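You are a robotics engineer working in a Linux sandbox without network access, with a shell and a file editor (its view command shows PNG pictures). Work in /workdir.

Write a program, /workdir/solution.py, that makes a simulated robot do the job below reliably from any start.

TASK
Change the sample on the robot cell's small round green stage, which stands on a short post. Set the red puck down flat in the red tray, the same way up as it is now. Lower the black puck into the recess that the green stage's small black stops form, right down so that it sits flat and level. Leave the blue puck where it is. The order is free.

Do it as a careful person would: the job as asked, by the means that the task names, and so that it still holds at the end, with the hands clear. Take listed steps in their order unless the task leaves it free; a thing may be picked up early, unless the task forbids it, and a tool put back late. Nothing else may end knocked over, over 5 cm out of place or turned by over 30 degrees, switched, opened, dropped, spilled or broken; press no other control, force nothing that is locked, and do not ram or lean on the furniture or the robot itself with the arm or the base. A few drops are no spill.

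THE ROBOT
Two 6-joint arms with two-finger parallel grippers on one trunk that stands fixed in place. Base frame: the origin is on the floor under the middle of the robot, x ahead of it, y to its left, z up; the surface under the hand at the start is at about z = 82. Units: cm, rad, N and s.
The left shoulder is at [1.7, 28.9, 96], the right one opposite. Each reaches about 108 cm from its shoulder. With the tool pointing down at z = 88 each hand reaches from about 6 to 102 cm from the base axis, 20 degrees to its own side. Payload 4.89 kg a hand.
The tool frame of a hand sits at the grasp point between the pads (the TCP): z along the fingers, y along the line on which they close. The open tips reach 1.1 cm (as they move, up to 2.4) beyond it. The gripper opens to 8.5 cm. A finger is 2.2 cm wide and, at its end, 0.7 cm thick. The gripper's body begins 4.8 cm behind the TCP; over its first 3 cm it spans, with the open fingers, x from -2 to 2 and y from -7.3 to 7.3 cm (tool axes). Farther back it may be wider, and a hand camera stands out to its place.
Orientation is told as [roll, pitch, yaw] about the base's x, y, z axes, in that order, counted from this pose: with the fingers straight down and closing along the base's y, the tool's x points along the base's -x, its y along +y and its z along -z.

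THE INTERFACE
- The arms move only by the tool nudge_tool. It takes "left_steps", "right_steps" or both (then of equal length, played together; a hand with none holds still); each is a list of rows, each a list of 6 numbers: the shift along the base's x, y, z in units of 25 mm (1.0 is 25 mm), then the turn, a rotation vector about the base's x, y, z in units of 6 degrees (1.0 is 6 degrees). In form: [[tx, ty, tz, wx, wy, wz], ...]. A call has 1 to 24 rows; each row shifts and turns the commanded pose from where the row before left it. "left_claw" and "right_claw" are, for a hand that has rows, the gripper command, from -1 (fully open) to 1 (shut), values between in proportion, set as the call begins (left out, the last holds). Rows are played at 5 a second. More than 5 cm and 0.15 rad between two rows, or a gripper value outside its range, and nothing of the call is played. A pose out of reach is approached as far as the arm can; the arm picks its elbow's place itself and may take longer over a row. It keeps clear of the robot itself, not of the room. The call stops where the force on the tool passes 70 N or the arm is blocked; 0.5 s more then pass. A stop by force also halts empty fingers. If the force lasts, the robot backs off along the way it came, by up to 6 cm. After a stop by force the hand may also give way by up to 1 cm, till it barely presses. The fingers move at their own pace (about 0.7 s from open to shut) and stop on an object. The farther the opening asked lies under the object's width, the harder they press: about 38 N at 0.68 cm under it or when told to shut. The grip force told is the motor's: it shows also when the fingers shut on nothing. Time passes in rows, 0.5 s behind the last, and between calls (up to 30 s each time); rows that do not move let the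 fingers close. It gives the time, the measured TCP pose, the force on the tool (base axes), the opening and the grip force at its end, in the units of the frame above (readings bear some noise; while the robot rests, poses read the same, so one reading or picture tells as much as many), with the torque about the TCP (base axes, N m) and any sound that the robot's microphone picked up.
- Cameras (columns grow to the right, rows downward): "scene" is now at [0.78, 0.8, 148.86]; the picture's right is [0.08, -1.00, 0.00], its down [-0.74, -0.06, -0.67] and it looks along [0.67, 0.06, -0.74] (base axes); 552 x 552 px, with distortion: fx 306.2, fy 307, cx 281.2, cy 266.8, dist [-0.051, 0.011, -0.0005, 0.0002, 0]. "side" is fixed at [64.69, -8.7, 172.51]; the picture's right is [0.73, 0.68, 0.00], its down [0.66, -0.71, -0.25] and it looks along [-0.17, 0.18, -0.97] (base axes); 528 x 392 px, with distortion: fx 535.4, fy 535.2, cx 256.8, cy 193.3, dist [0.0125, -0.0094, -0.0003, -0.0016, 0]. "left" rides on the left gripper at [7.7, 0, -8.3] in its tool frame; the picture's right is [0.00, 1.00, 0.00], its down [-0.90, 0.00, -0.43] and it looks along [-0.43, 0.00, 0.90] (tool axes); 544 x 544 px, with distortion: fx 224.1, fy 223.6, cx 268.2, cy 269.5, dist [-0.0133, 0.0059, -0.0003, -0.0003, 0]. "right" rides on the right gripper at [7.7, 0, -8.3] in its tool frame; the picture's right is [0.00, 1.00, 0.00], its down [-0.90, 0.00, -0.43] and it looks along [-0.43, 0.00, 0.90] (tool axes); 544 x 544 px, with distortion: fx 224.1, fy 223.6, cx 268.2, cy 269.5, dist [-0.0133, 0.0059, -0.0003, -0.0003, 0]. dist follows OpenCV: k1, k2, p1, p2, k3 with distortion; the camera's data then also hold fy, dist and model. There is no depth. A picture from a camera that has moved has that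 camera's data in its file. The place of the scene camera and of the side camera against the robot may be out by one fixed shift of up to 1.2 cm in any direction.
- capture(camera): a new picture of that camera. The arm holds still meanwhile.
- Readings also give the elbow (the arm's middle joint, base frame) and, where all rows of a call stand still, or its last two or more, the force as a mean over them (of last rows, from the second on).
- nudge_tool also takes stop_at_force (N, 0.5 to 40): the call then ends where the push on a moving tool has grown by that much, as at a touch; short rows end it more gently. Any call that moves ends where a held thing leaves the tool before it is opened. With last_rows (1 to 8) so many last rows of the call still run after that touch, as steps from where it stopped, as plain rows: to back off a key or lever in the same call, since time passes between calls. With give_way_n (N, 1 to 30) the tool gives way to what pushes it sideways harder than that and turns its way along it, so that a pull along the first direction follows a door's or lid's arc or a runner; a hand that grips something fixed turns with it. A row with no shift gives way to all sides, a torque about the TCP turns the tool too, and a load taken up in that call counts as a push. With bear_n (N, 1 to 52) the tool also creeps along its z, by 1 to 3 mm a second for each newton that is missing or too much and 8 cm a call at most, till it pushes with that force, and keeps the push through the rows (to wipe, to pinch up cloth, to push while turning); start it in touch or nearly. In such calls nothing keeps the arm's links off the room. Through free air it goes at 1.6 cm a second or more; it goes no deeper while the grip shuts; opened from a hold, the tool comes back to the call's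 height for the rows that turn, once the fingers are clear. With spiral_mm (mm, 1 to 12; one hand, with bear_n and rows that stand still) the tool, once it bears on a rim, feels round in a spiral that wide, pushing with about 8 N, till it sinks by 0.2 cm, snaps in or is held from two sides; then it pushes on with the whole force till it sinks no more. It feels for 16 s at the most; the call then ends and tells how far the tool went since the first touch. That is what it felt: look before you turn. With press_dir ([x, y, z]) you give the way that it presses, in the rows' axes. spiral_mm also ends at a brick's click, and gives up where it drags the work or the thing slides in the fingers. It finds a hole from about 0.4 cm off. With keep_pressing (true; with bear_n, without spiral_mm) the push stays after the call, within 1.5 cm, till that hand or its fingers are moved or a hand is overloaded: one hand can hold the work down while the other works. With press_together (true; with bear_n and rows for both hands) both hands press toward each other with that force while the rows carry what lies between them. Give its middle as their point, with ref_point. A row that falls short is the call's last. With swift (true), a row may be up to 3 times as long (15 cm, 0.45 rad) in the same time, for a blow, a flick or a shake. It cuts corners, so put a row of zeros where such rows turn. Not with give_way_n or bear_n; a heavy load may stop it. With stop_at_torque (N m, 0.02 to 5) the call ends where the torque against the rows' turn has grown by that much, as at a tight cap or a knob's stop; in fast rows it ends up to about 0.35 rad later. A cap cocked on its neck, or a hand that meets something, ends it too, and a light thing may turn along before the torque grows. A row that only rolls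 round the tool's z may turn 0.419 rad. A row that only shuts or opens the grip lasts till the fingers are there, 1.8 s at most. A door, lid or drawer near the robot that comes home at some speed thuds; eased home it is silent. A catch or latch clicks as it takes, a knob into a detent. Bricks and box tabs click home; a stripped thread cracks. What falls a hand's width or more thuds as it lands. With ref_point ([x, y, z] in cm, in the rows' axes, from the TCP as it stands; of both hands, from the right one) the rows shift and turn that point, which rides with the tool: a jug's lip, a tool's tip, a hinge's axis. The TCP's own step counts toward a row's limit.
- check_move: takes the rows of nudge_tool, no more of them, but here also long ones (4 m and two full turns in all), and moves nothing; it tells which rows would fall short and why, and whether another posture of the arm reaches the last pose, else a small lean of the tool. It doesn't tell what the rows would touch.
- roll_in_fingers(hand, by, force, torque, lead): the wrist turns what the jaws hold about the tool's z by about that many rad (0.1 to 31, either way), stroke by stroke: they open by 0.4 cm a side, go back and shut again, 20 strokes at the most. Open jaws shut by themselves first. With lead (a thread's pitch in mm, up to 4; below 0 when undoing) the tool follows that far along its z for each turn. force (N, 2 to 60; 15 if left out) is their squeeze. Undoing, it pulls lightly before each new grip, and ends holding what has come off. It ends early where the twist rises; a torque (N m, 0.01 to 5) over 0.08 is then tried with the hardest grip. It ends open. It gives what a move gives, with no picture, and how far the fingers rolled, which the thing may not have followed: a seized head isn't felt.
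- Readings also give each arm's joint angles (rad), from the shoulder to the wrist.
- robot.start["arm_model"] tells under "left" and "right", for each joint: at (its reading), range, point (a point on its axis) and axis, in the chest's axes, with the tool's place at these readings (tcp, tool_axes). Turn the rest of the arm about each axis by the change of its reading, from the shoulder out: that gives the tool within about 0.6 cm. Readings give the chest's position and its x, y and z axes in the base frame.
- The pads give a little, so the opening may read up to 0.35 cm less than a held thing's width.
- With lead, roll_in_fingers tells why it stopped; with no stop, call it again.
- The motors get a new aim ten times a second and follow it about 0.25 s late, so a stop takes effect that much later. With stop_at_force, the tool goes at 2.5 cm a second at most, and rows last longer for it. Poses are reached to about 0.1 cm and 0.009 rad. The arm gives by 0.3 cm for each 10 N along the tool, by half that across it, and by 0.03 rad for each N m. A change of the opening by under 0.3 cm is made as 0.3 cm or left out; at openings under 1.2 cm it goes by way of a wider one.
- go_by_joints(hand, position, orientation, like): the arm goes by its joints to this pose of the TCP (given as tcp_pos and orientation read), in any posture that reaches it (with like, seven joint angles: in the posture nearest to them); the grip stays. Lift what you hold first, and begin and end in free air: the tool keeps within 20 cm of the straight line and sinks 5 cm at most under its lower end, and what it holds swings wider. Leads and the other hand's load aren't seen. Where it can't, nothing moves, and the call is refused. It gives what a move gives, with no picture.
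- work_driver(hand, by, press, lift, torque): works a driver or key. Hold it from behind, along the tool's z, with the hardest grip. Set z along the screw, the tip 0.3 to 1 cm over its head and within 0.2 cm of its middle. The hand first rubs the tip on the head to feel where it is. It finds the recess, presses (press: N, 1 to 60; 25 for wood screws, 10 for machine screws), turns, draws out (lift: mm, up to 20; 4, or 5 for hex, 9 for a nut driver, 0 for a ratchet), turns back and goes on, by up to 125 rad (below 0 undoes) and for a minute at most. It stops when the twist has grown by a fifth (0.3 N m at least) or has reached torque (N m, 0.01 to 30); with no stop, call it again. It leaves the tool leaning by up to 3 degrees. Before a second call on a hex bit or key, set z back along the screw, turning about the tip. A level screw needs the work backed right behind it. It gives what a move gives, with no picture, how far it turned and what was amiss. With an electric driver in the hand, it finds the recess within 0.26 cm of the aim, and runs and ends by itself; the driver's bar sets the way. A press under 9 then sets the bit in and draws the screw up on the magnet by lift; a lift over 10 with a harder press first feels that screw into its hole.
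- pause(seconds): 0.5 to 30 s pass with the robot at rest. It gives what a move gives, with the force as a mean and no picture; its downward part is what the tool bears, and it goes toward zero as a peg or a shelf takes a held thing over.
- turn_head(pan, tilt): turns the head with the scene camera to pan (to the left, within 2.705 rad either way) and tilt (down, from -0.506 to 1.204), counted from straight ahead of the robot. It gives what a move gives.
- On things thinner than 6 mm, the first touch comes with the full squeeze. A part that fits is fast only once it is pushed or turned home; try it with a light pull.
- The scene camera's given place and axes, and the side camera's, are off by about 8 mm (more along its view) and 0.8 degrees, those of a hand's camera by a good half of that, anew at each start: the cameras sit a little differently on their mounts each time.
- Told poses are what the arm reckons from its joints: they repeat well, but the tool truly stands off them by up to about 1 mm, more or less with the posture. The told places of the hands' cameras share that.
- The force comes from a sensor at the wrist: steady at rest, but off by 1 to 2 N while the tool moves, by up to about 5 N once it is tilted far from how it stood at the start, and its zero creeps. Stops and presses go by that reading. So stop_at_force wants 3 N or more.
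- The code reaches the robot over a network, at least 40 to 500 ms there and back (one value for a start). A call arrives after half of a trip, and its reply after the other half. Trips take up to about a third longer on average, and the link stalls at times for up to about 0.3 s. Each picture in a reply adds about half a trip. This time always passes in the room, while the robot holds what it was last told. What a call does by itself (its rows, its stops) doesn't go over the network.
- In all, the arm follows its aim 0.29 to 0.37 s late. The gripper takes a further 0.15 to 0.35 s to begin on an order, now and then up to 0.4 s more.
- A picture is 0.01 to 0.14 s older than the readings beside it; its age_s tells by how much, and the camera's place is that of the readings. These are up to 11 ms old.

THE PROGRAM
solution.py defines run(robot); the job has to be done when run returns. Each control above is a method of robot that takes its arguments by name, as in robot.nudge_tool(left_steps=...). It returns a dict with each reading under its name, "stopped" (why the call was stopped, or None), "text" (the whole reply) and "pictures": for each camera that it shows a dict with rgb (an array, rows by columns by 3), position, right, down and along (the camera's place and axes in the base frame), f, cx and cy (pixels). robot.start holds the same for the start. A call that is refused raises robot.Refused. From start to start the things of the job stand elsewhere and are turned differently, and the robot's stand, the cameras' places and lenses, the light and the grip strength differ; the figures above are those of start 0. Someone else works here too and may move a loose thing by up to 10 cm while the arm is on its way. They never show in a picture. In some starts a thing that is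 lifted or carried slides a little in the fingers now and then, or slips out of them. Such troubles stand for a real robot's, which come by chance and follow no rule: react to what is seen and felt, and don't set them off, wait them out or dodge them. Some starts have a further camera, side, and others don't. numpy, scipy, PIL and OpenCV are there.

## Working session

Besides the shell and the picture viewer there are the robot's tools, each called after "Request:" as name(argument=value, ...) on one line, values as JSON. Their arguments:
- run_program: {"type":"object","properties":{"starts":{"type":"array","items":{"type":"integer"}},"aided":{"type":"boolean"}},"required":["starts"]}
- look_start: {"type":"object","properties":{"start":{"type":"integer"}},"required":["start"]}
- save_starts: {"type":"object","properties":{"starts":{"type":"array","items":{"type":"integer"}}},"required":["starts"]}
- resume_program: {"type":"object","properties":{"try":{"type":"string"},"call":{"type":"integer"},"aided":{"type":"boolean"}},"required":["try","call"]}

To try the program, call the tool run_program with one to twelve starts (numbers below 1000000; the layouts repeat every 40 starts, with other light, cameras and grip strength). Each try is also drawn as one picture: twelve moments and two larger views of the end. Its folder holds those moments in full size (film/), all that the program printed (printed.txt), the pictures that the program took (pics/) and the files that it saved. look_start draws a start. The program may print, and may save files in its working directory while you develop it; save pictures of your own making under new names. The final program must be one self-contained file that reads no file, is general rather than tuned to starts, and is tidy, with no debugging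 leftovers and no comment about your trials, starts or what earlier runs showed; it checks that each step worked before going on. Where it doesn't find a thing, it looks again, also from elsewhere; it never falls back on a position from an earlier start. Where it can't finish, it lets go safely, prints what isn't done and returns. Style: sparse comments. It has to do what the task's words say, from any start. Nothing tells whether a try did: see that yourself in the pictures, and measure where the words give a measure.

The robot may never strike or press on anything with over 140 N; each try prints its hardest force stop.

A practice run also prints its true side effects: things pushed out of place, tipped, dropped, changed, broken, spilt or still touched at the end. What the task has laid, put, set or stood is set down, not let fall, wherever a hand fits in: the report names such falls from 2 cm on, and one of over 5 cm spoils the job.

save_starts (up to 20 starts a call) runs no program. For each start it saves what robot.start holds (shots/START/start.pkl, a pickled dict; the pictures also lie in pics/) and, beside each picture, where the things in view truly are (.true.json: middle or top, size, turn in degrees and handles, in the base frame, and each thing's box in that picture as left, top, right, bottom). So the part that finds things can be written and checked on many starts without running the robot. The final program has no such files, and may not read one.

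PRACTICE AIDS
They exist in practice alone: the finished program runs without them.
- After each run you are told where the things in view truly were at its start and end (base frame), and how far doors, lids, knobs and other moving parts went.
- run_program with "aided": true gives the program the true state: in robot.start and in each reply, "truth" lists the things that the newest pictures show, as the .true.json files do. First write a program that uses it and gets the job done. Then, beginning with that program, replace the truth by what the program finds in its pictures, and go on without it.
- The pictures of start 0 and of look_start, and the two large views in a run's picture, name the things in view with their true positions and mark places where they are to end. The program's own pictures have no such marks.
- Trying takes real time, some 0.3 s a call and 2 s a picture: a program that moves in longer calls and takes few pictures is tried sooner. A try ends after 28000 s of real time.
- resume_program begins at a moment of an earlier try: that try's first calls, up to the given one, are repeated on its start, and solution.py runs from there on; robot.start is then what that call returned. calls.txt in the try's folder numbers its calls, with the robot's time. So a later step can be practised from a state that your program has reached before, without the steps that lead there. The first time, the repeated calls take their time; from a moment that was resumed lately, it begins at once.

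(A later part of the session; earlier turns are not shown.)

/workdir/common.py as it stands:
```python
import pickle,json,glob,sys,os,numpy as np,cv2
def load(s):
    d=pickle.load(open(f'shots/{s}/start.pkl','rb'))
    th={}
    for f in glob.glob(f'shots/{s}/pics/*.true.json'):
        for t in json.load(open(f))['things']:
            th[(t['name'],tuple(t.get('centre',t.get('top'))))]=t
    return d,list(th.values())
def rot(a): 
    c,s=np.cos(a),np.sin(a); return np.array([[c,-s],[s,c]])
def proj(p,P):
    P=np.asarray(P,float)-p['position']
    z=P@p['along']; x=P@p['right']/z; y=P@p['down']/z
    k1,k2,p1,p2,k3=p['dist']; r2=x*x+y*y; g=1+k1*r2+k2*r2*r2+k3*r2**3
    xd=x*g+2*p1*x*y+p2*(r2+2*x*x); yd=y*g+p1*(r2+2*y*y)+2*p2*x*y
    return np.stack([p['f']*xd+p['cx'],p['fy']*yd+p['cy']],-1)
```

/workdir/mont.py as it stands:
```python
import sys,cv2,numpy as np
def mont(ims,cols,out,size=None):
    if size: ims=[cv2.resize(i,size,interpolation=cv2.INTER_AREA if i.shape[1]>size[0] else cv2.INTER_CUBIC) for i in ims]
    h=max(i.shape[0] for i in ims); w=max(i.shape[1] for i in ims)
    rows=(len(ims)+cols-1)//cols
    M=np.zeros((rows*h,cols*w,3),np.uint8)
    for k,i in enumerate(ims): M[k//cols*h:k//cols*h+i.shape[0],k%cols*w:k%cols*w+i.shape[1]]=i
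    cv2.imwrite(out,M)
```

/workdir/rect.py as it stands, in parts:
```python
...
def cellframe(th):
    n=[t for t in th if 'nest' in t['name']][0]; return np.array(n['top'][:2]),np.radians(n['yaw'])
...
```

View /workdir/v/a.png

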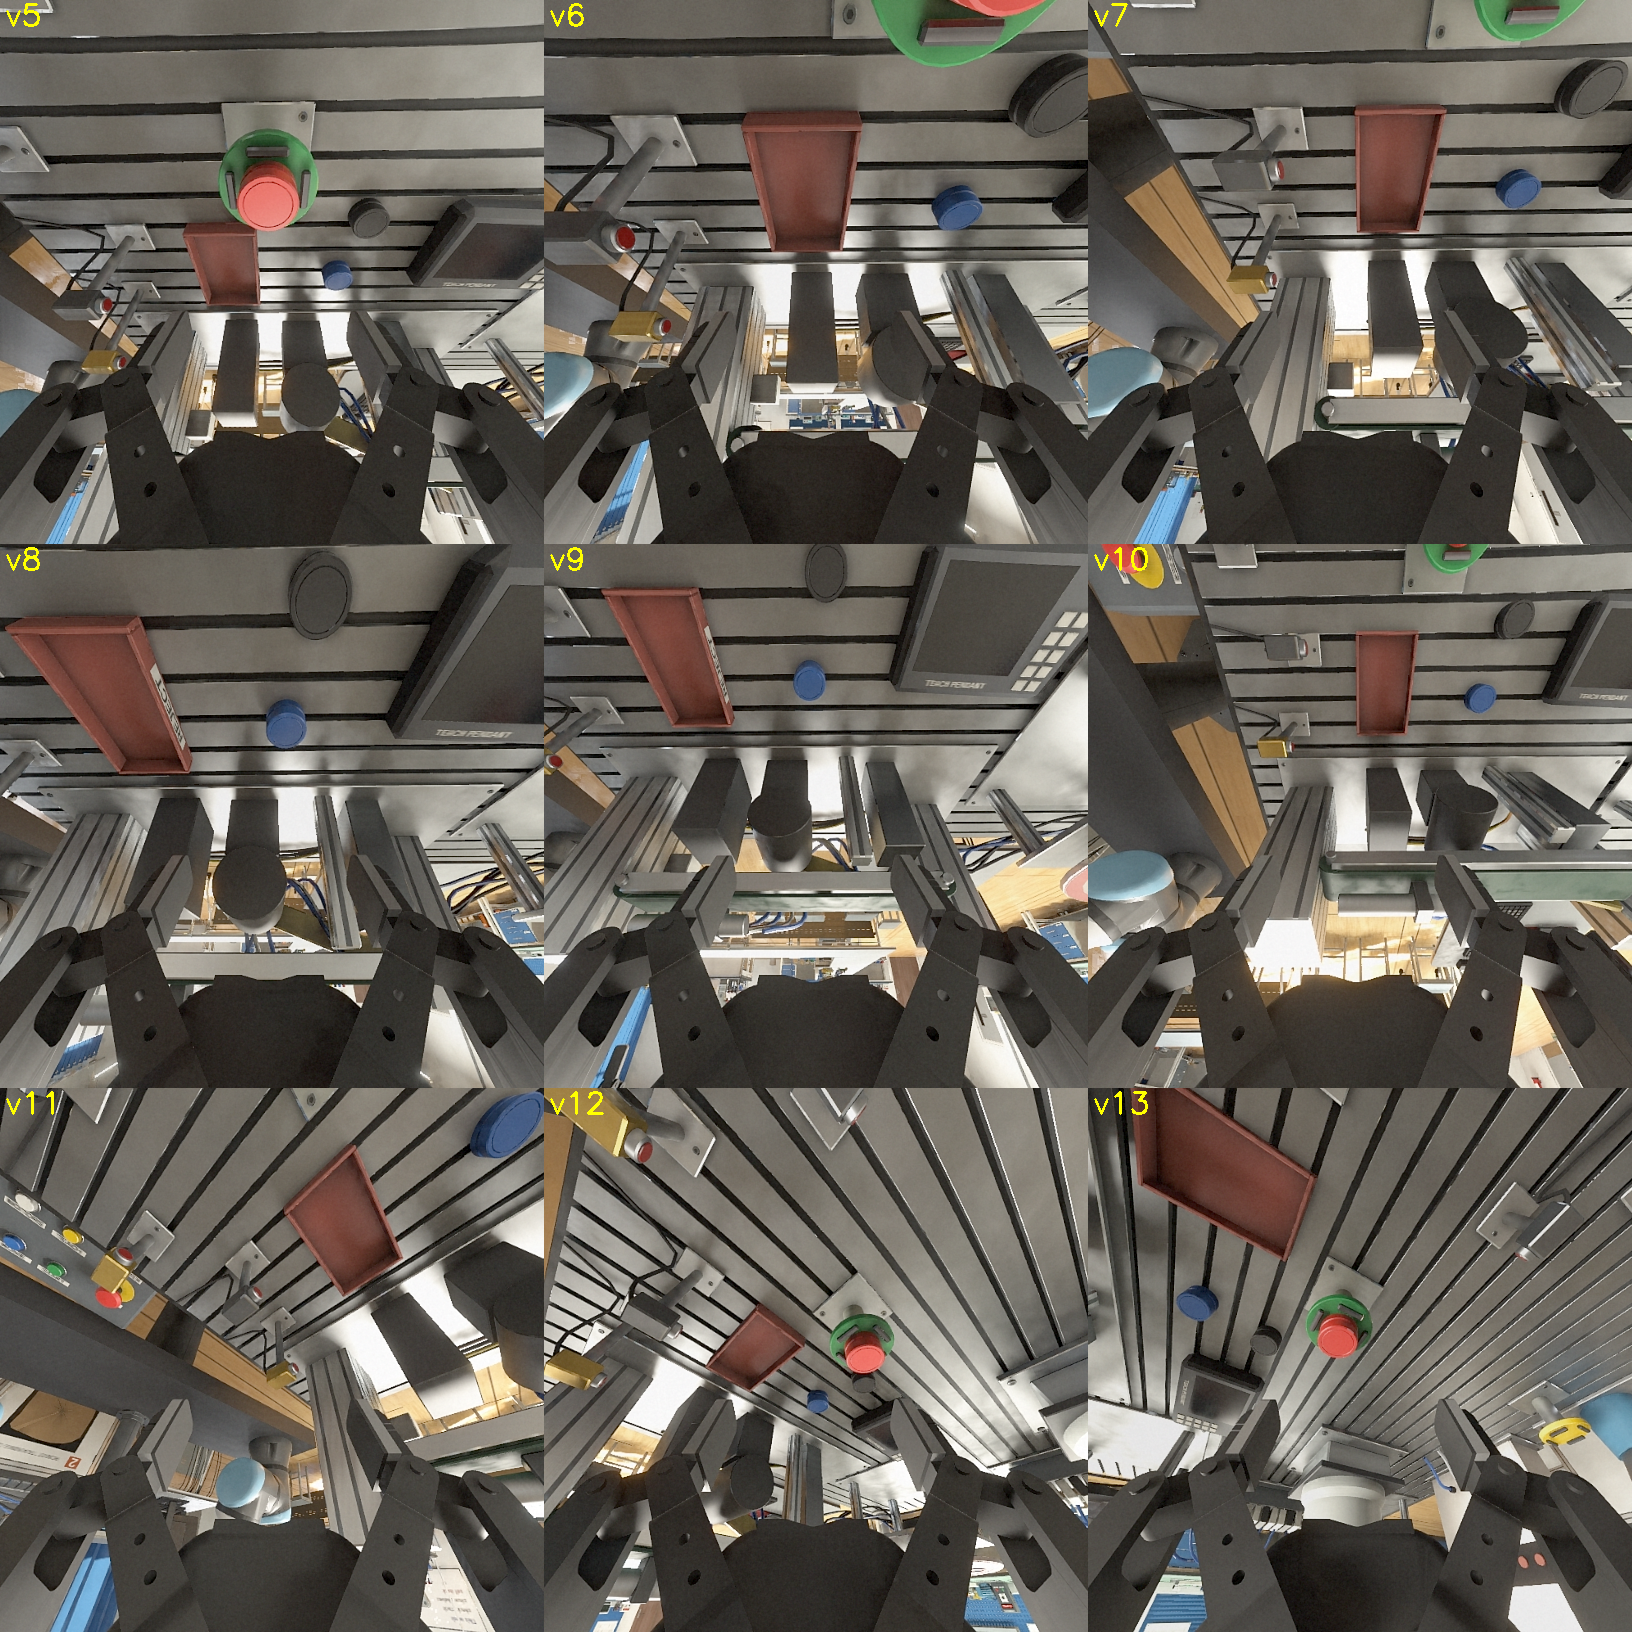

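View /workdir/v/b.png

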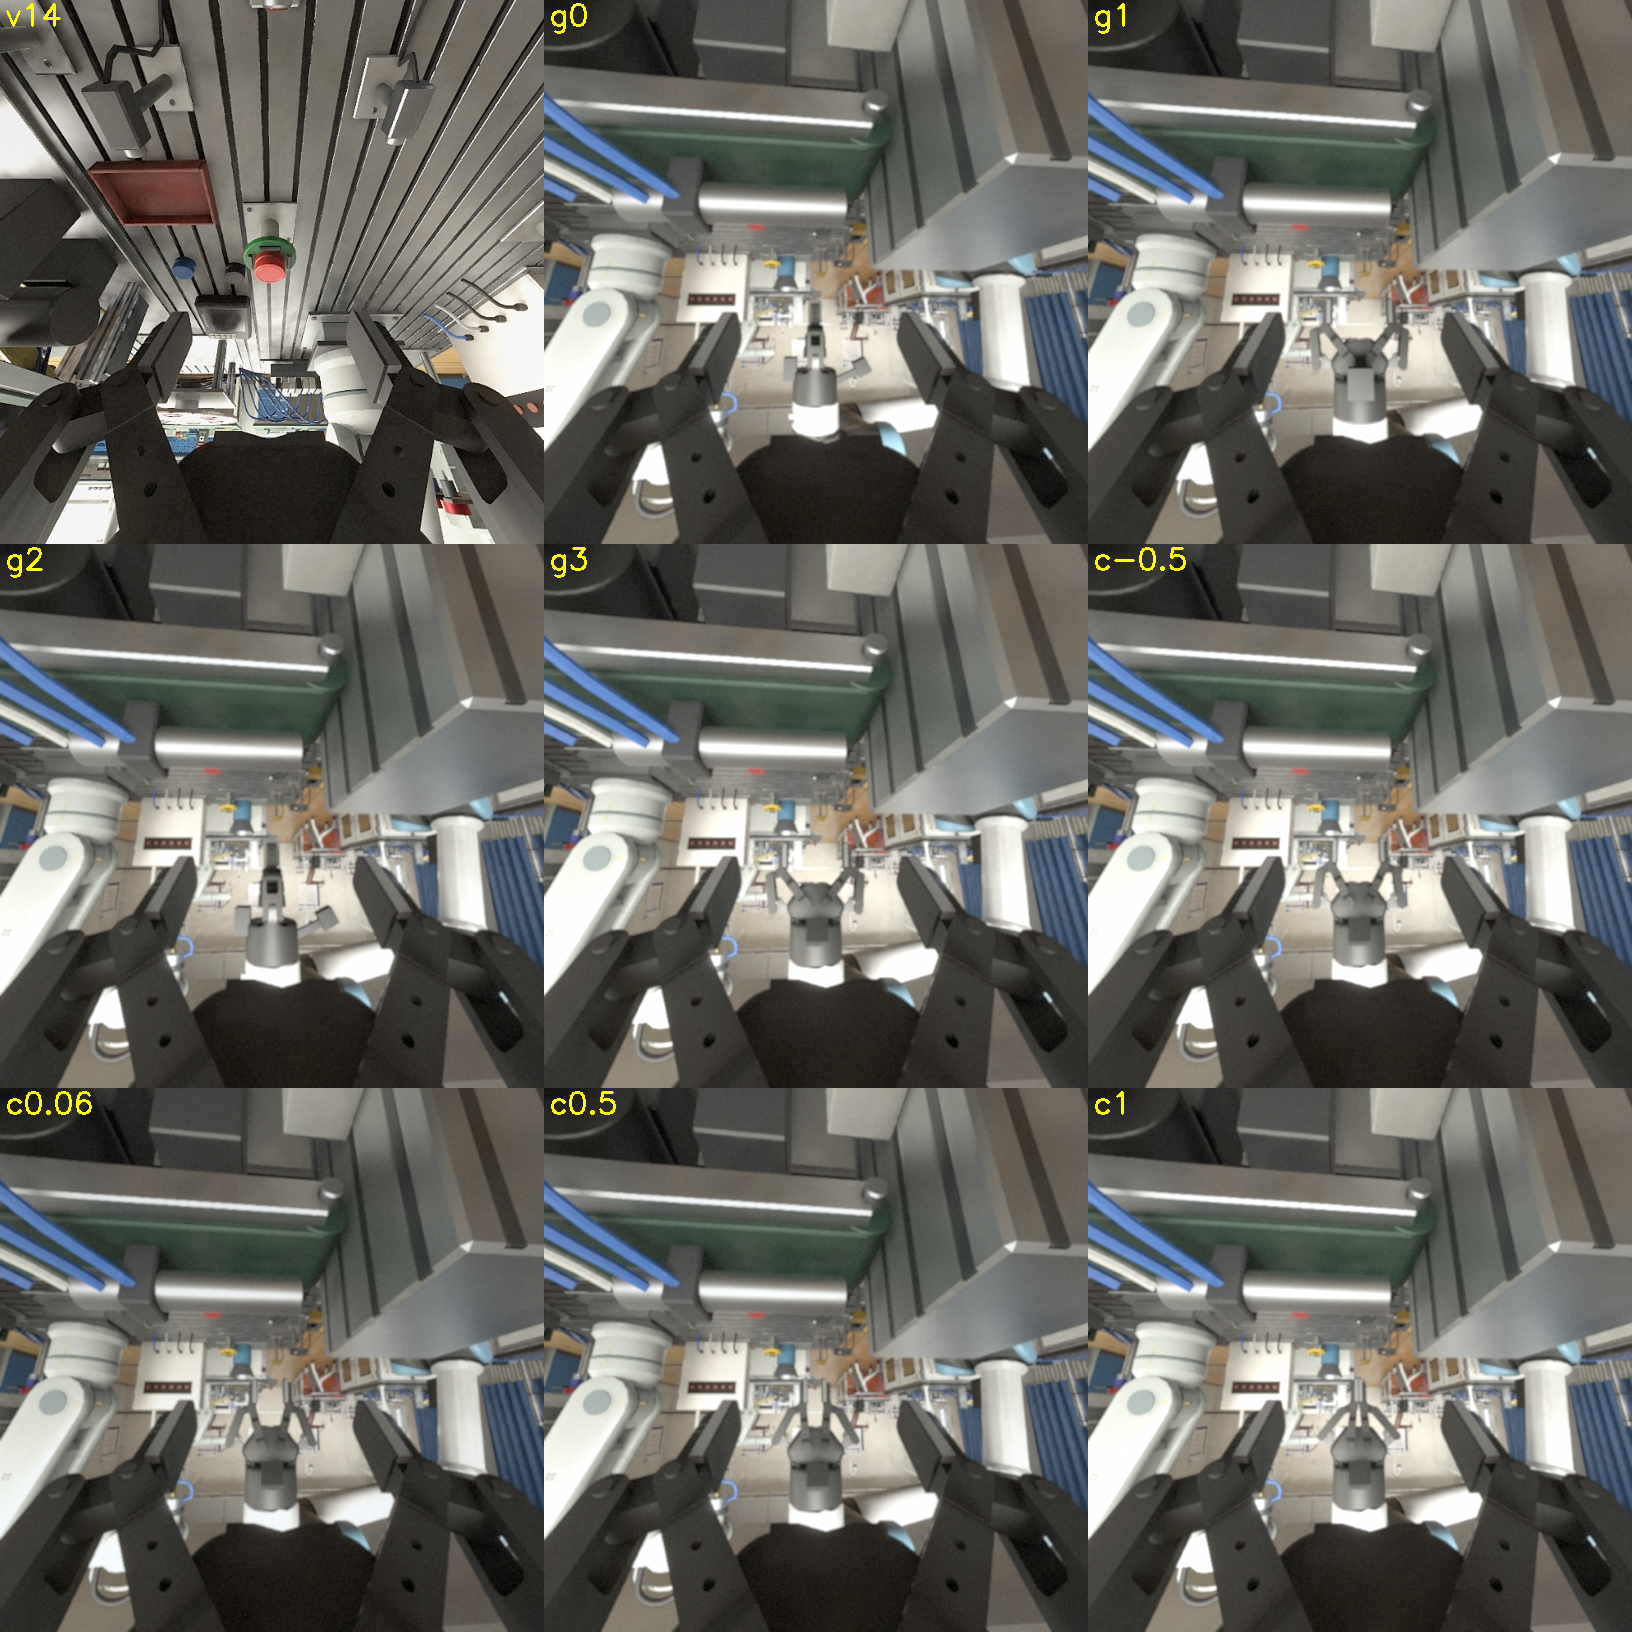

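```bash
cd /workdir; cat > cal0.py <<'E'
from common import *
from mont import mont
from scipy.spatial.transform import Rotation as Rot
from scipy.optimize import least_squares
R0=np.diag([-1.,1,-1])
def rays(p,uv):
    K=np.array([[p['f'],0,p['cx']],[0,p['fy'],p['cy']],[0,0,1]])
    n=cv2.undistortPoints(np.asarray(uv,float).reshape(-1,1,2),K,np.array(p['dist'],float)).reshape(-1,2)
    return np.c_[n,np.ones(len(n))]
def fix(p,x):
    A=np.stack([p['right'],p['down'],p['along']],1)
    B=A@Rot.from_rotvec(x[3:6]).as_matrix()
    return dict(p,position=p['position']+A@x[:3],right=B[:,0],down=B[:,1],along=B[:,2])
def cyl(p,n,c,z0,z1,R):
    D=n@np.stack([p['right'],p['down'],p['along']]); o=p['position']
    a=o[:2]+D[:,:2]*((z0-o[2])/D[:,2])[:,None]-c; b=o[:2]+D[:,:2]*((z1-o[2])/D[:,2])[:,None]-c
    e=b-a; t=np.clip(-(a*e).sum(1)/((e*e).sum(1)+1e-9),0,1)
    return np.linalg.norm(a+e*t[:,None],axis=1)-R
def outline(p,c,z0,z1,R):
    t=np.linspace(0,2*np.pi,90,endpoint=False)
    P=np.concatenate([np.c_[c[0]+R*np.cos(t),c[1]+R*np.sin(t),np.full(90,z)] for z in (z0,z1)])
    return proj(p,P)
def contour(ch,uv,S=4):
    x0,y0=np.maximum(uv.min(0).astype(int)-20,0); x1,y1=uv.max(0).astype(int)+20
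    c=ch[y0:y1,x0:x1]
    c=cv2.resize(c,None,fx=S,fy=S,interpolation=cv2.INTER_CUBIC)
    m=(c>0.45*np.percentile(c,90)).astype(np.uint8)
    cs=max(cv2.findContours(m,cv2.RETR_EXTERNAL,cv2.CHAIN_APPROX_NONE)[0],key=cv2.contourArea)[:,0]
    return (cs[::4]+.5)/S-.5+[x0,y0]
if __name__=='__main__':
    log=pickle.load(open('runs/004_start22/log.pkl','rb'))
    c0=np.array([68.5,14.5]); obs=[]
    for k in [0,1,2,3,4,5,12,13,14]:
        p=log[k][2]; f=p['rgb'].astype(np.float32)
        g=f[...,1]-np.maximum(f[...,0],f[...,2]); r=f[...,0]-np.maximum(f[...,1],f[...,2])
        uv=outline(p,c0,89.5,90,3.6); G=contour(g,uv)
        rr=cv2.dilate((r>30).astype(np.uint8),np.ones((7,7)))
        G=G[rr[G[:,1].round().astype(int),G[:,0].round().astype(int)]==0]
        Rd=contour(np.where(r>0,r,0).astype(np.float32),outline(p,c0,90,92.5,2))
        obs.append((p,rays(p,G),rays(p,Rd)))
    def res(x):
        out=[]
        for p,G,Rd in obs:
            q=fix(p,x); s=224/np.linalg.norm(q['position']-[*c0,90])
            out+= [cyl(q,G,x[6:8],x[8]-x[10],x[8],x[9])*s, cyl(q,Rd,x[6:8]+x[11:13],x[8],x[8]+x[14],x[13])*s]
        return np.concatenate(out+[[(x[8]-90)*1]])
    s=least_squares(res,[0]*6+[*c0,90,3.6,.5,0,0,2,2.5],loss='cauchy',f_scale=.5)
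    print(np.round(s.x,3),np.degrees(s.x[3:6]),np.median(abs(s.fun)))
    np.save('v/cal22.npy',s.x)
    ims=[]
    for l in log[16:23]:
        i=(255*(l[2]['rgb'][280:460,200:350,::-1]/255.)**0.7).astype(np.uint8); ims.append(cv2.resize(i,None,fx=3,fy=3,interpolation=cv2.INTER_CUBIC))
    mont(ims,4,'v/a.png')
    print(log[17][2]['position'],log[17][2]['along'])
E
python3 cal0.py
```

```text
[-6.4000e-02 -1.0700e-01 -2.2900e-01  1.0000e-03 -6.0000e-03  4.0000e-03
  6.8462e+01  1.4435e+01  8.9861e+01  3.6280e+00  9.2600e-01 -1.3000e-02
  1.8000e-02  1.9500e+00  2.4930e+00] [ 0.06887076 -0.34541146  0.25608278] 0.519556215296739
[ 55.05 -33.31 115.42] [-0.0063  0.9676 -0.2526]
```

View /workdir/v/a.png

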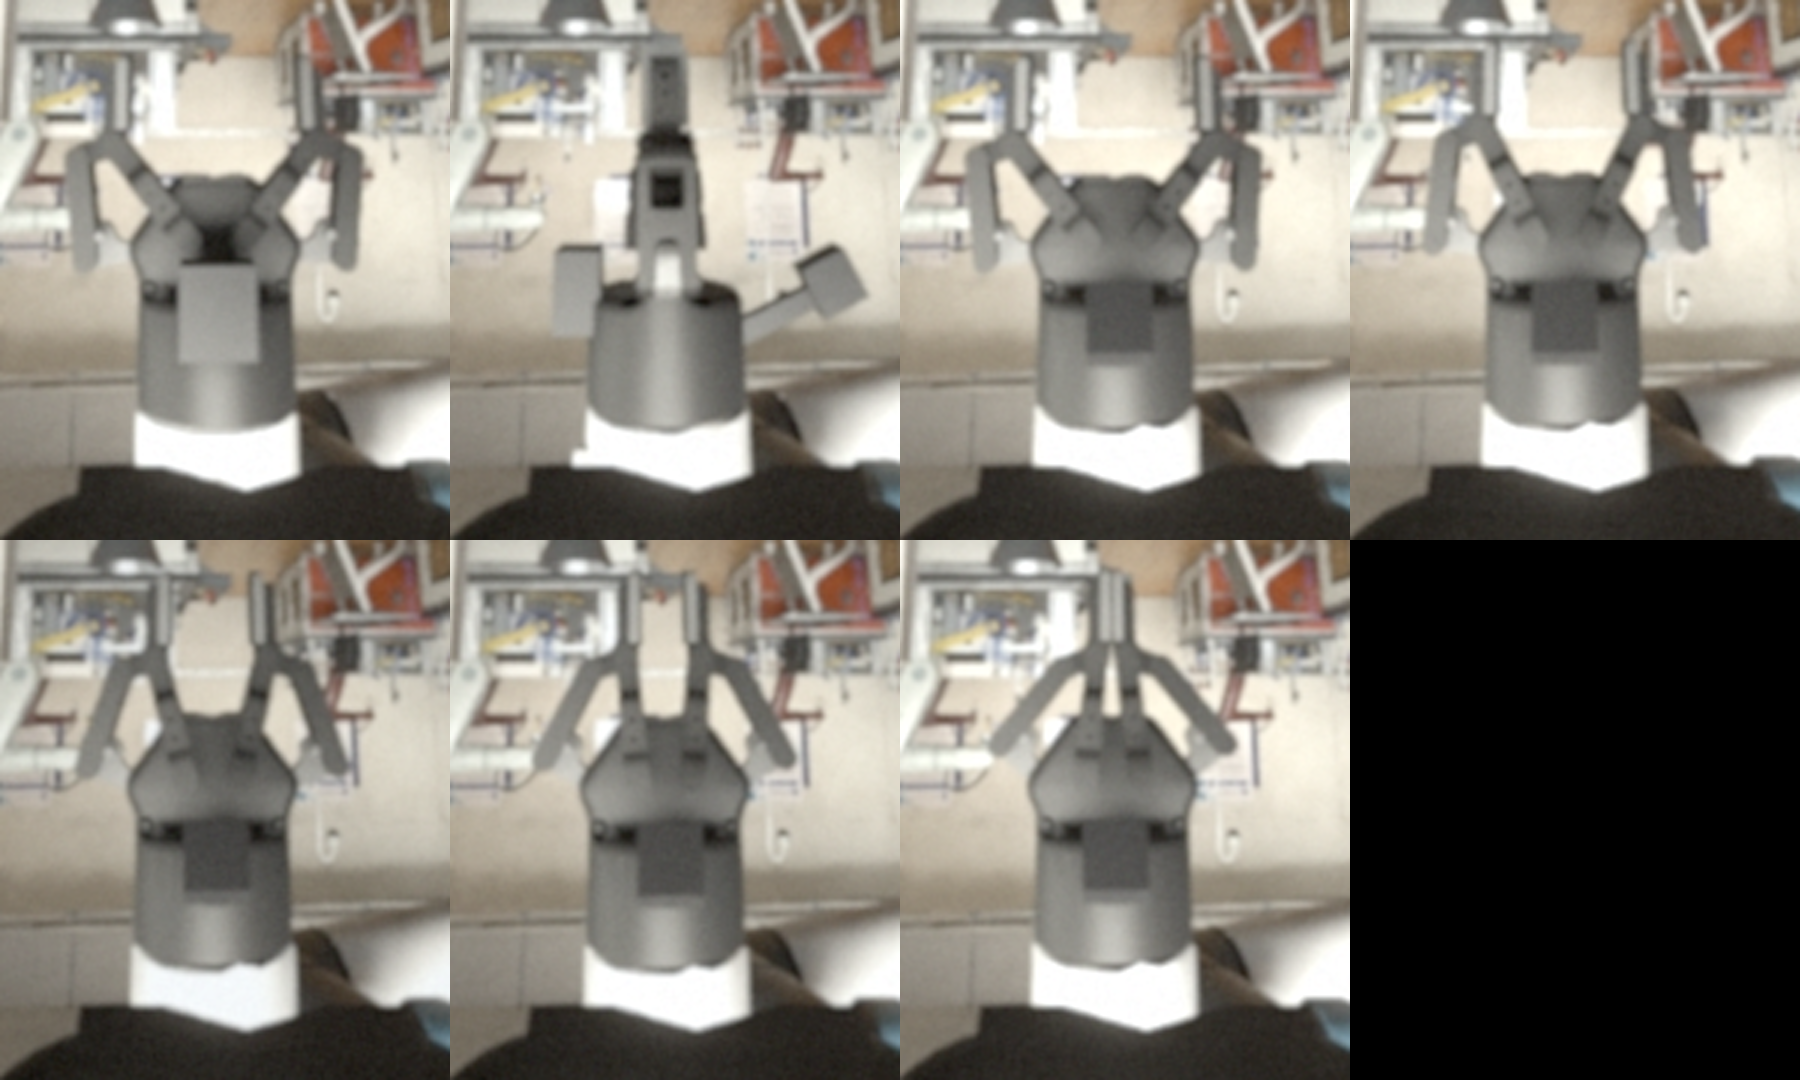

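```bash
cd /workdir; cat > ov.py <<'E'
from cal0 import *
from rect import cellframe
import itertools
BOX=[(-12,-3,-35,-28.7,82,95.5),   # block
 (1,9,-35,-28.7,82,90),
 (1,9,-40,-28,88,97),
 (13.5,16,-31,-28.4,82,101.3),
 (17.5,24,-35,-28.7,82,97),
 (-19,32,-42,-31.8,100.5,104.7),
 (-17,2,-37.8,-34,104.7,108.8),
 (-26,-16.5,-46,-32.5,82,109.7),
 (-27,32,-50,-26.5,82,82.8),
 (-21.5,-15.5,-11,-9,82,92.5),(-25.5,-19.5,-21.5,-19.5,82,94),(-28.5,-22.5,-1,1.5,82,94),(-20.5,-15,9.5,12,82,92.5),
 (-4,4,-4,4,82,82.6),
 (20,39,-17.5,-5,82,85.4),(-10.1,-1.6,-21.9,-7.9,82,84.5),(29,49,10,32,82,88),(8,14.5,18.5,25,124,143)]
def draw(p,o,a,B,S=1.5):
    im=cv2.resize((255*(p['rgb'][...,::-1]/255.)**0.6).astype(np.uint8),None,fx=S,fy=S,interpolation=cv2.INTER_CUBIC)
    for k,b in enumerate(B):
        col=[(0,255,255),(255,0,255),(0,255,0),(255,255,0),(0,128,255)][k%5]
        V=np.array(list(itertools.product(b[:2],b[2:4],b[4:6])),float); V[:,:2]=V[:,:2]@rot(a).T+o
        for i in range(8):
            for j in (1,2,4):
                if not i&j:
                    P=np.linspace(V[i],V[i|j],10); d=P-p['position']
                    P=P[d@p['along']>0.45*np.linalg.norm(d,axis=1)]
                    if len(P)>1: cv2.polylines(im,[((proj(p,P)+.5)*S*16-8).astype(np.int32)],False,col,1,cv2.LINE_AA,4)
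    return im
if __name__=='__main__':
    log=pickle.load(open('runs/004_start22/log.pkl','rb')); x=np.load('v/cal22.npy')
    o=np.array([68.5,14.5]); a=np.radians(-5.2)
    ks=[int(k) for k in sys.argv[1:]]
    mont([draw(fix(log[k][2],x) if k<15 else log[k][2],o,a,BOX,1.7) for k in ks],2,'v/a.png')
E
python3 ov.py 7 9 10 14
```

```text
(no output)
```

View /workdir/v/a.png

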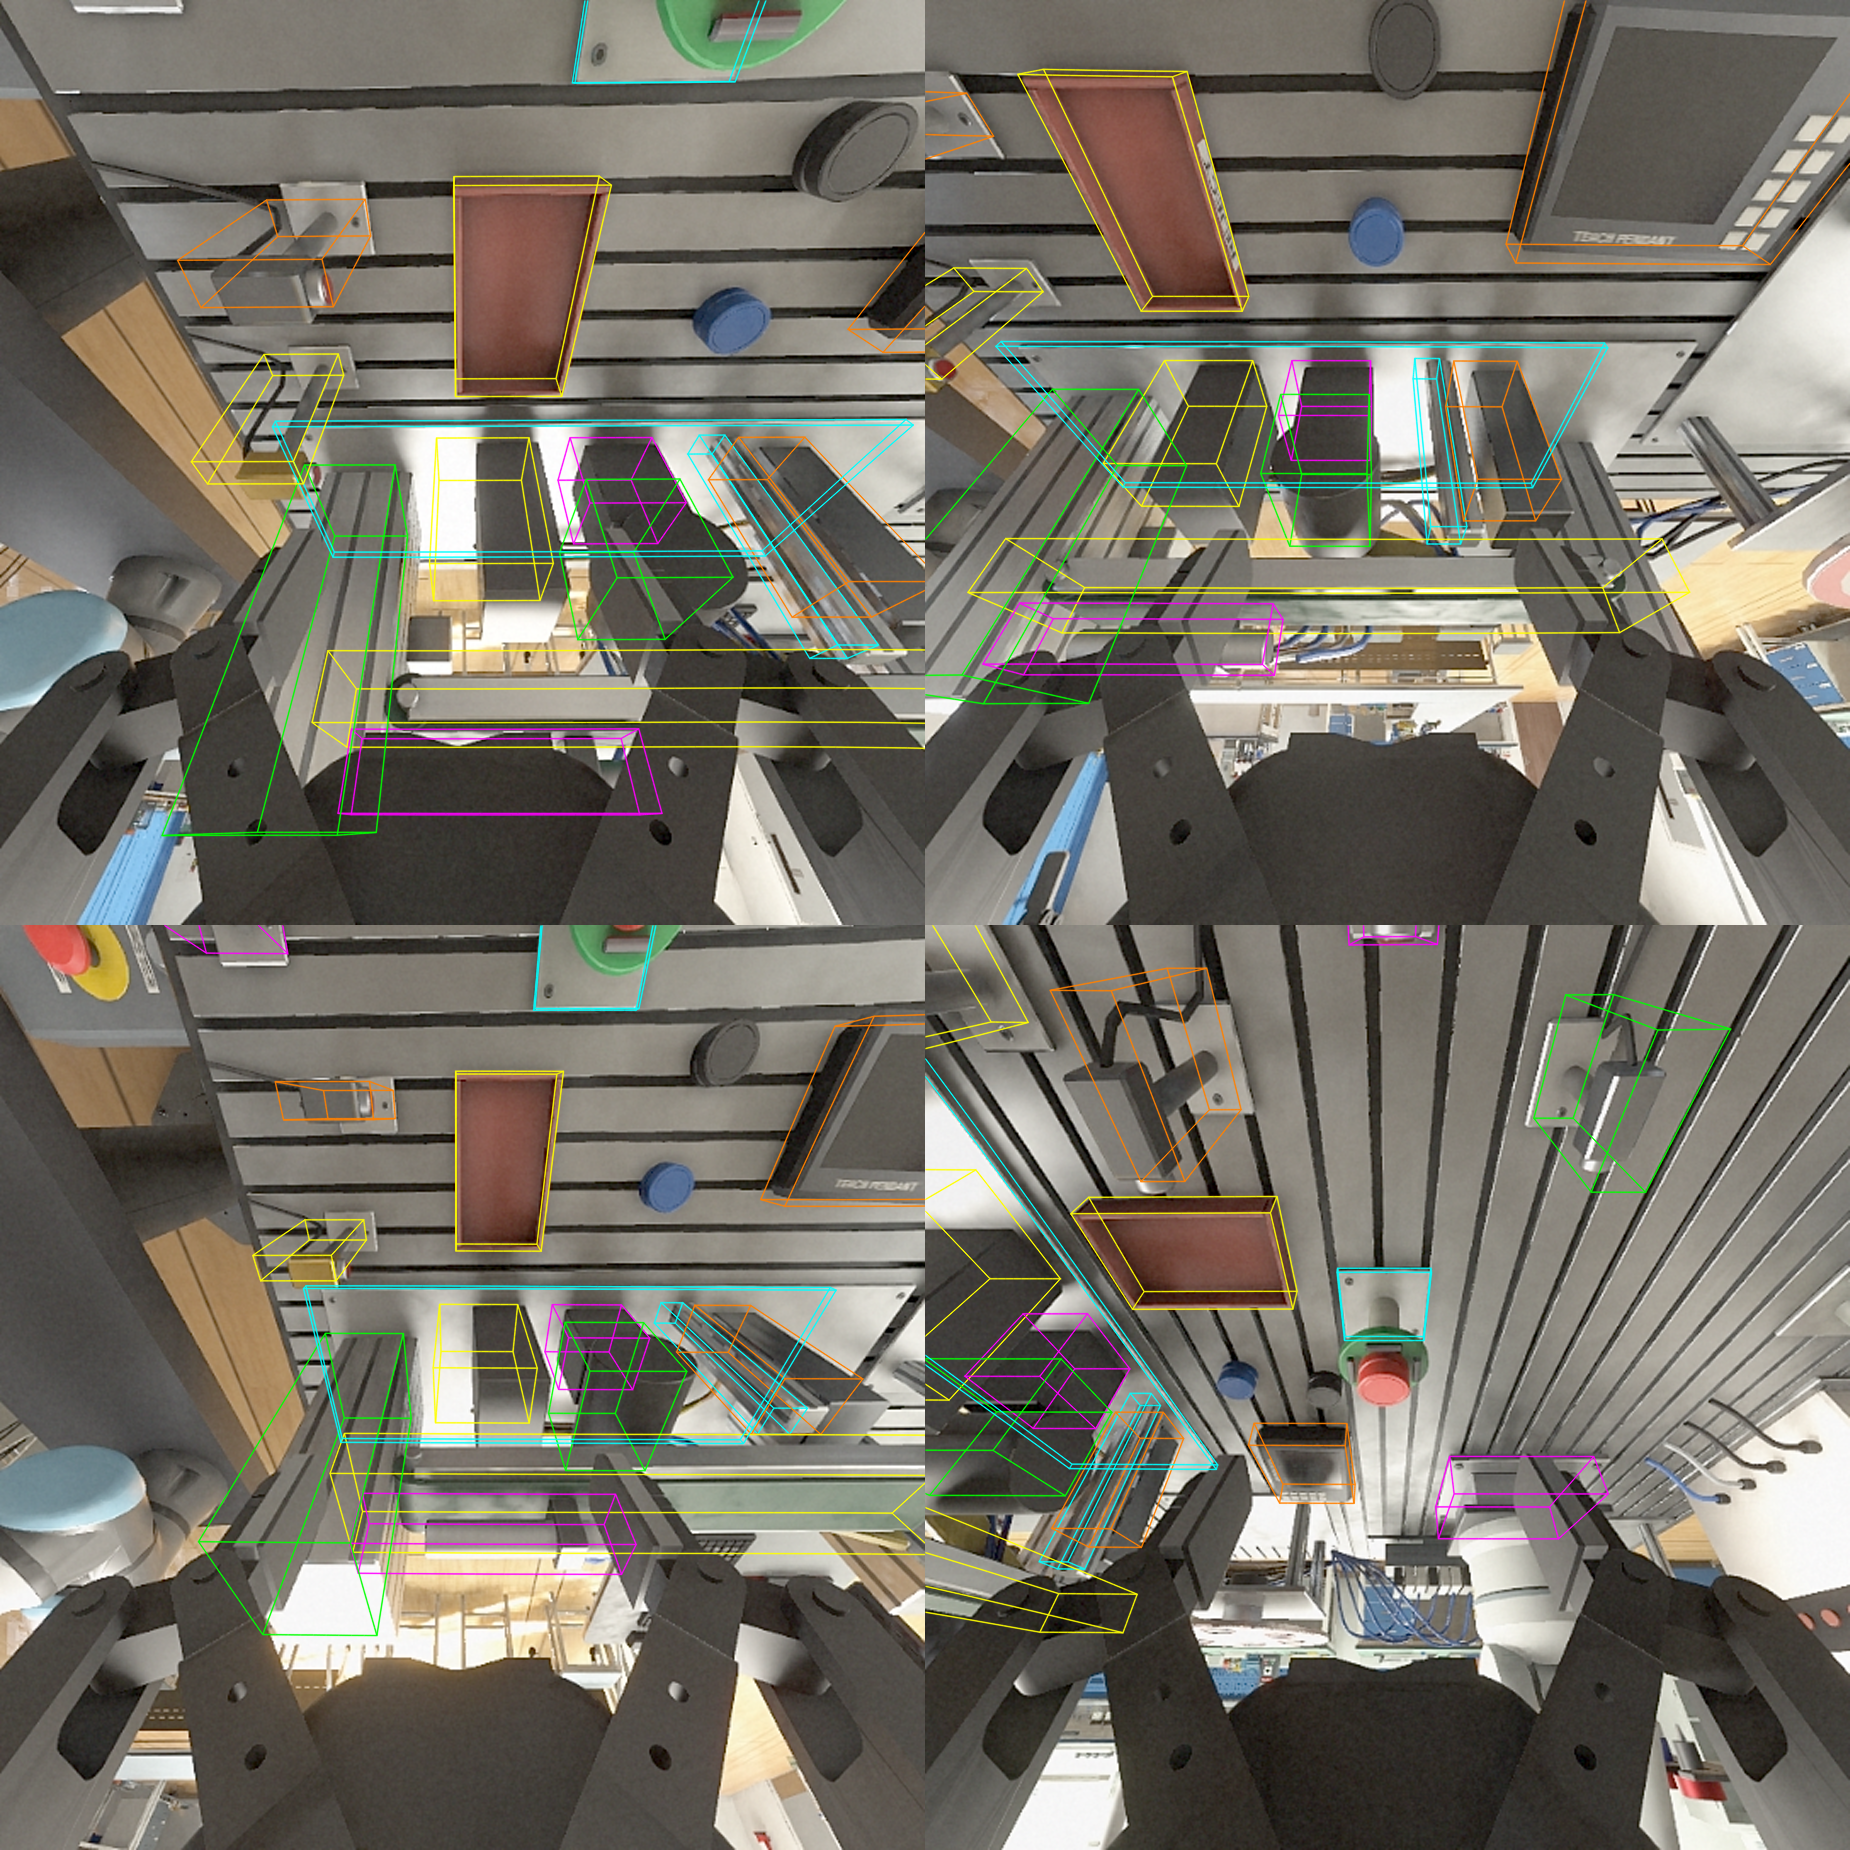

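```bash
cd /workdir; cat > tri.py <<'E'
from cal0 import *
log=pickle.load(open('runs/004_start22/log.pkl','rb')); x=np.load('v/cal22.npy')
o=np.array([68.5,14.5]); a=np.radians(-5.2)
def ray(k,u,v,S=1.7):
    p=fix(log[k][2],x) if k<15 else log[k][2]
    D=rays(p,[[(u%925)/S,(v%925)/S]])[0]@np.stack([p['right'],p['down'],p['along']]); D/=np.linalg.norm(D)
    P=p['position'].copy(); P[:2]=rot(-a)@(P[:2]-o); D[:2]=rot(-a)@D[:2]
    return P,D
def tri(name,*obs):
    A=np.zeros((3,3)); b=np.zeros(3); rs=[ray(*o_) for o_ in obs]
    for P,D in rs: M=np.eye(3)-np.outer(D,D); A+=M; b+=M@P
    X=np.linalg.solve(A,b); print(name,np.round(X,1),[round(float(np.linalg.norm(np.cross(X-P,D))),2) for P,D in rs])
def onz(name,k,u,v,z):
    P,D=ray(k,u,v); print(name,np.round(P+D*(z-P[2])/D[2],1))
def ony(name,k,u,v,y):
    P,D=ray(k,u,v); print(name,np.round(P+D*(y-P[1])/D[1],1))
tri('lens grey',(7,327,290),(10,368,1104),(14,1153,1186))
tri('grey top',(7,232,323),(10,301,1122),(14,1064,1068))
tri('yellow lens',(7,312,476),(10,346,1273),(9,944,370))
tri('yellow top',(7,236,485),(10,291,1286))
onz('block',7,477,443,82.8);onz('block',7,534,443,82.8);onz('block',10,473,1308,82.8);onz('block',9,1203,364,82.8);onz('block',9,1259,364,82.8)
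tri('block top',(7,484,600),(10,473,1378),(9,1147,490))
tri('block top2',(7,556,600),(10,540,1378),(9,1228,490))
onz('motorbase',9,1308,367,82.8);onz('motorbase',9,1372,367,82.8)
tri('motor face',(7,698,555),(9,1325,465),(10,655,1360))
onz('post',9,1428,360,82.8);onz('post',9,1447,360,82.8);onz('blk2',9,1472,371,82.8);onz('blk2',9,1515,371,82.8)
ony('post top',9,1452,528,-28.5);ony('post top',10,797,1412,-28.5);ony('blk2 top',9,1512,515,-29.5);ony('blk2 top',9,1572,513,-29.5)
tri('roller',(7,406,692),(9,1060,575),(10,408,1468))
onz('col',7,345,473,82.8);onz('col',7,412,473,82.8);onz('col',10,352,1338,82.8);onz('col',10,412,1338,82.8)
ony('coltop',10,293,1563,-33.5);ony('coltop',10,379,1563,-33.5)
onz('plate',9,1690,341,82.8)
onz('pend',9,1520,249,82);onz('pend',9,1780,264,82)
E
python3 tri.py
```

```text
lens grey [-15.5 -10.2  93. ] [0.11, 0.11, 0.06]
grey top [-19.8 -11.2  93.7] [0.11, 0.15, 0.08]
yellow lens [-18.6 -20.8  94. ] [0.08, 0.12, 0.05]
yellow top [-23.5 -21.9  93.9] [0.33, 0.33]
block [ -8.  -28.7  82.8]
block [ -2.5 -28.8  82.8]
block [ -8.1 -28.9  82.8]
block [ -7.7 -28.6  82.8]
block [ -2.1 -28.6  82.8]
block top [ -8.1 -28.9  97.8] [0.35, 0.66, 0.47]
block top2 [ -2.6 -29.6  97.3] [0.69, 0.87, 0.72]
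motorbase [  2.8 -29.   82.8]
motorbase [  9.2 -29.   82.8]
motor face [  6.2 -27.   96.6] [0.61, 0.44, 0.24]
post [ 14.8 -28.1  82.8]
post [ 16.7 -28.1  82.8]
blk2 [ 19.5 -29.4  82.8]
blk2 [ 23.9 -29.4  82.8]
post top [ 15.  -28.5 101.4]
post top [ 15.  -28.5 101.7]
blk2 top [ 19.8 -29.5  99.8]
blk2 top [ 24.4 -29.5  99.6]
roller [-13.6 -32.6 103.1] [0.32, 0.24, 0.25]
col [-21.6 -33.   82.8]
col [-14.6 -33.   82.8]
col [-22.5 -32.8  82.8]
col [-15.3 -32.8  82.8]
coltop [-20.  -33.5 110.5]
coltop [-14.6 -33.5 110.5]
plate [ 39.7 -25.8  82.8]
pend [ 21.3 -17.9  82. ]
pend [ 43.3 -19.   82. ]
```

```bash
cd /workdir; python3 - <<'E'
import ov
from ov import *
B=[(-8.2,-2.2,-35,-28.6,82,98),
 (2.7,9.3,-35,-28.8,82,93),
 (2,10.2,-40,-27.5,92,100.5),
 (14.6,16.9,-31,-28.1,82,101.8),
 (19.4,24.5,-35,-29.3,82,100),
 (-15.5,33,-42,-31.8,101,104.9),
 (-14,4,-37.8,-34,104.7,109),
 (-23,-14.5,-46,-32.8,82,110.5),
 (-26,40,-50,-26,82,82.8),
 (-20.2,-15.2,-11.3,-9,91,94),(-23.7,-18.4,-22,-19.7,92,95),(-27,-21.5,-1,1.3,92,95),(-19.7,-14.7,9.7,12,90,93),
 (-4,4,-4,4,82,82.6),
 (21,40,-18.5,-5,82,85.4),(29,49,10,32,82,88),(8,14.5,18.5,25,124,143)]
log=pickle.load(open('runs/004_start22/log.pkl','rb')); x=np.load('v/cal22.npy')
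o=np.array([68.5,14.5]); a=np.radians(-5.2)
mont([draw(fix(log[k][2],x) if k<15 else log[k][2],o,a,B,1.7) for k in [8,12,0,17]],2,'v/a.png')
ims=[]
for s,c in [(8,'scene'),(31,'scene'),(13,'side'),(8,'side')]:
    d,th=load(s); o,a=cellframe(th); ims.append(draw(d['pictures'][c],o,a,B,1.7))
mont(ims,2,'v/b.png')
E
```

```text
(no output)
```

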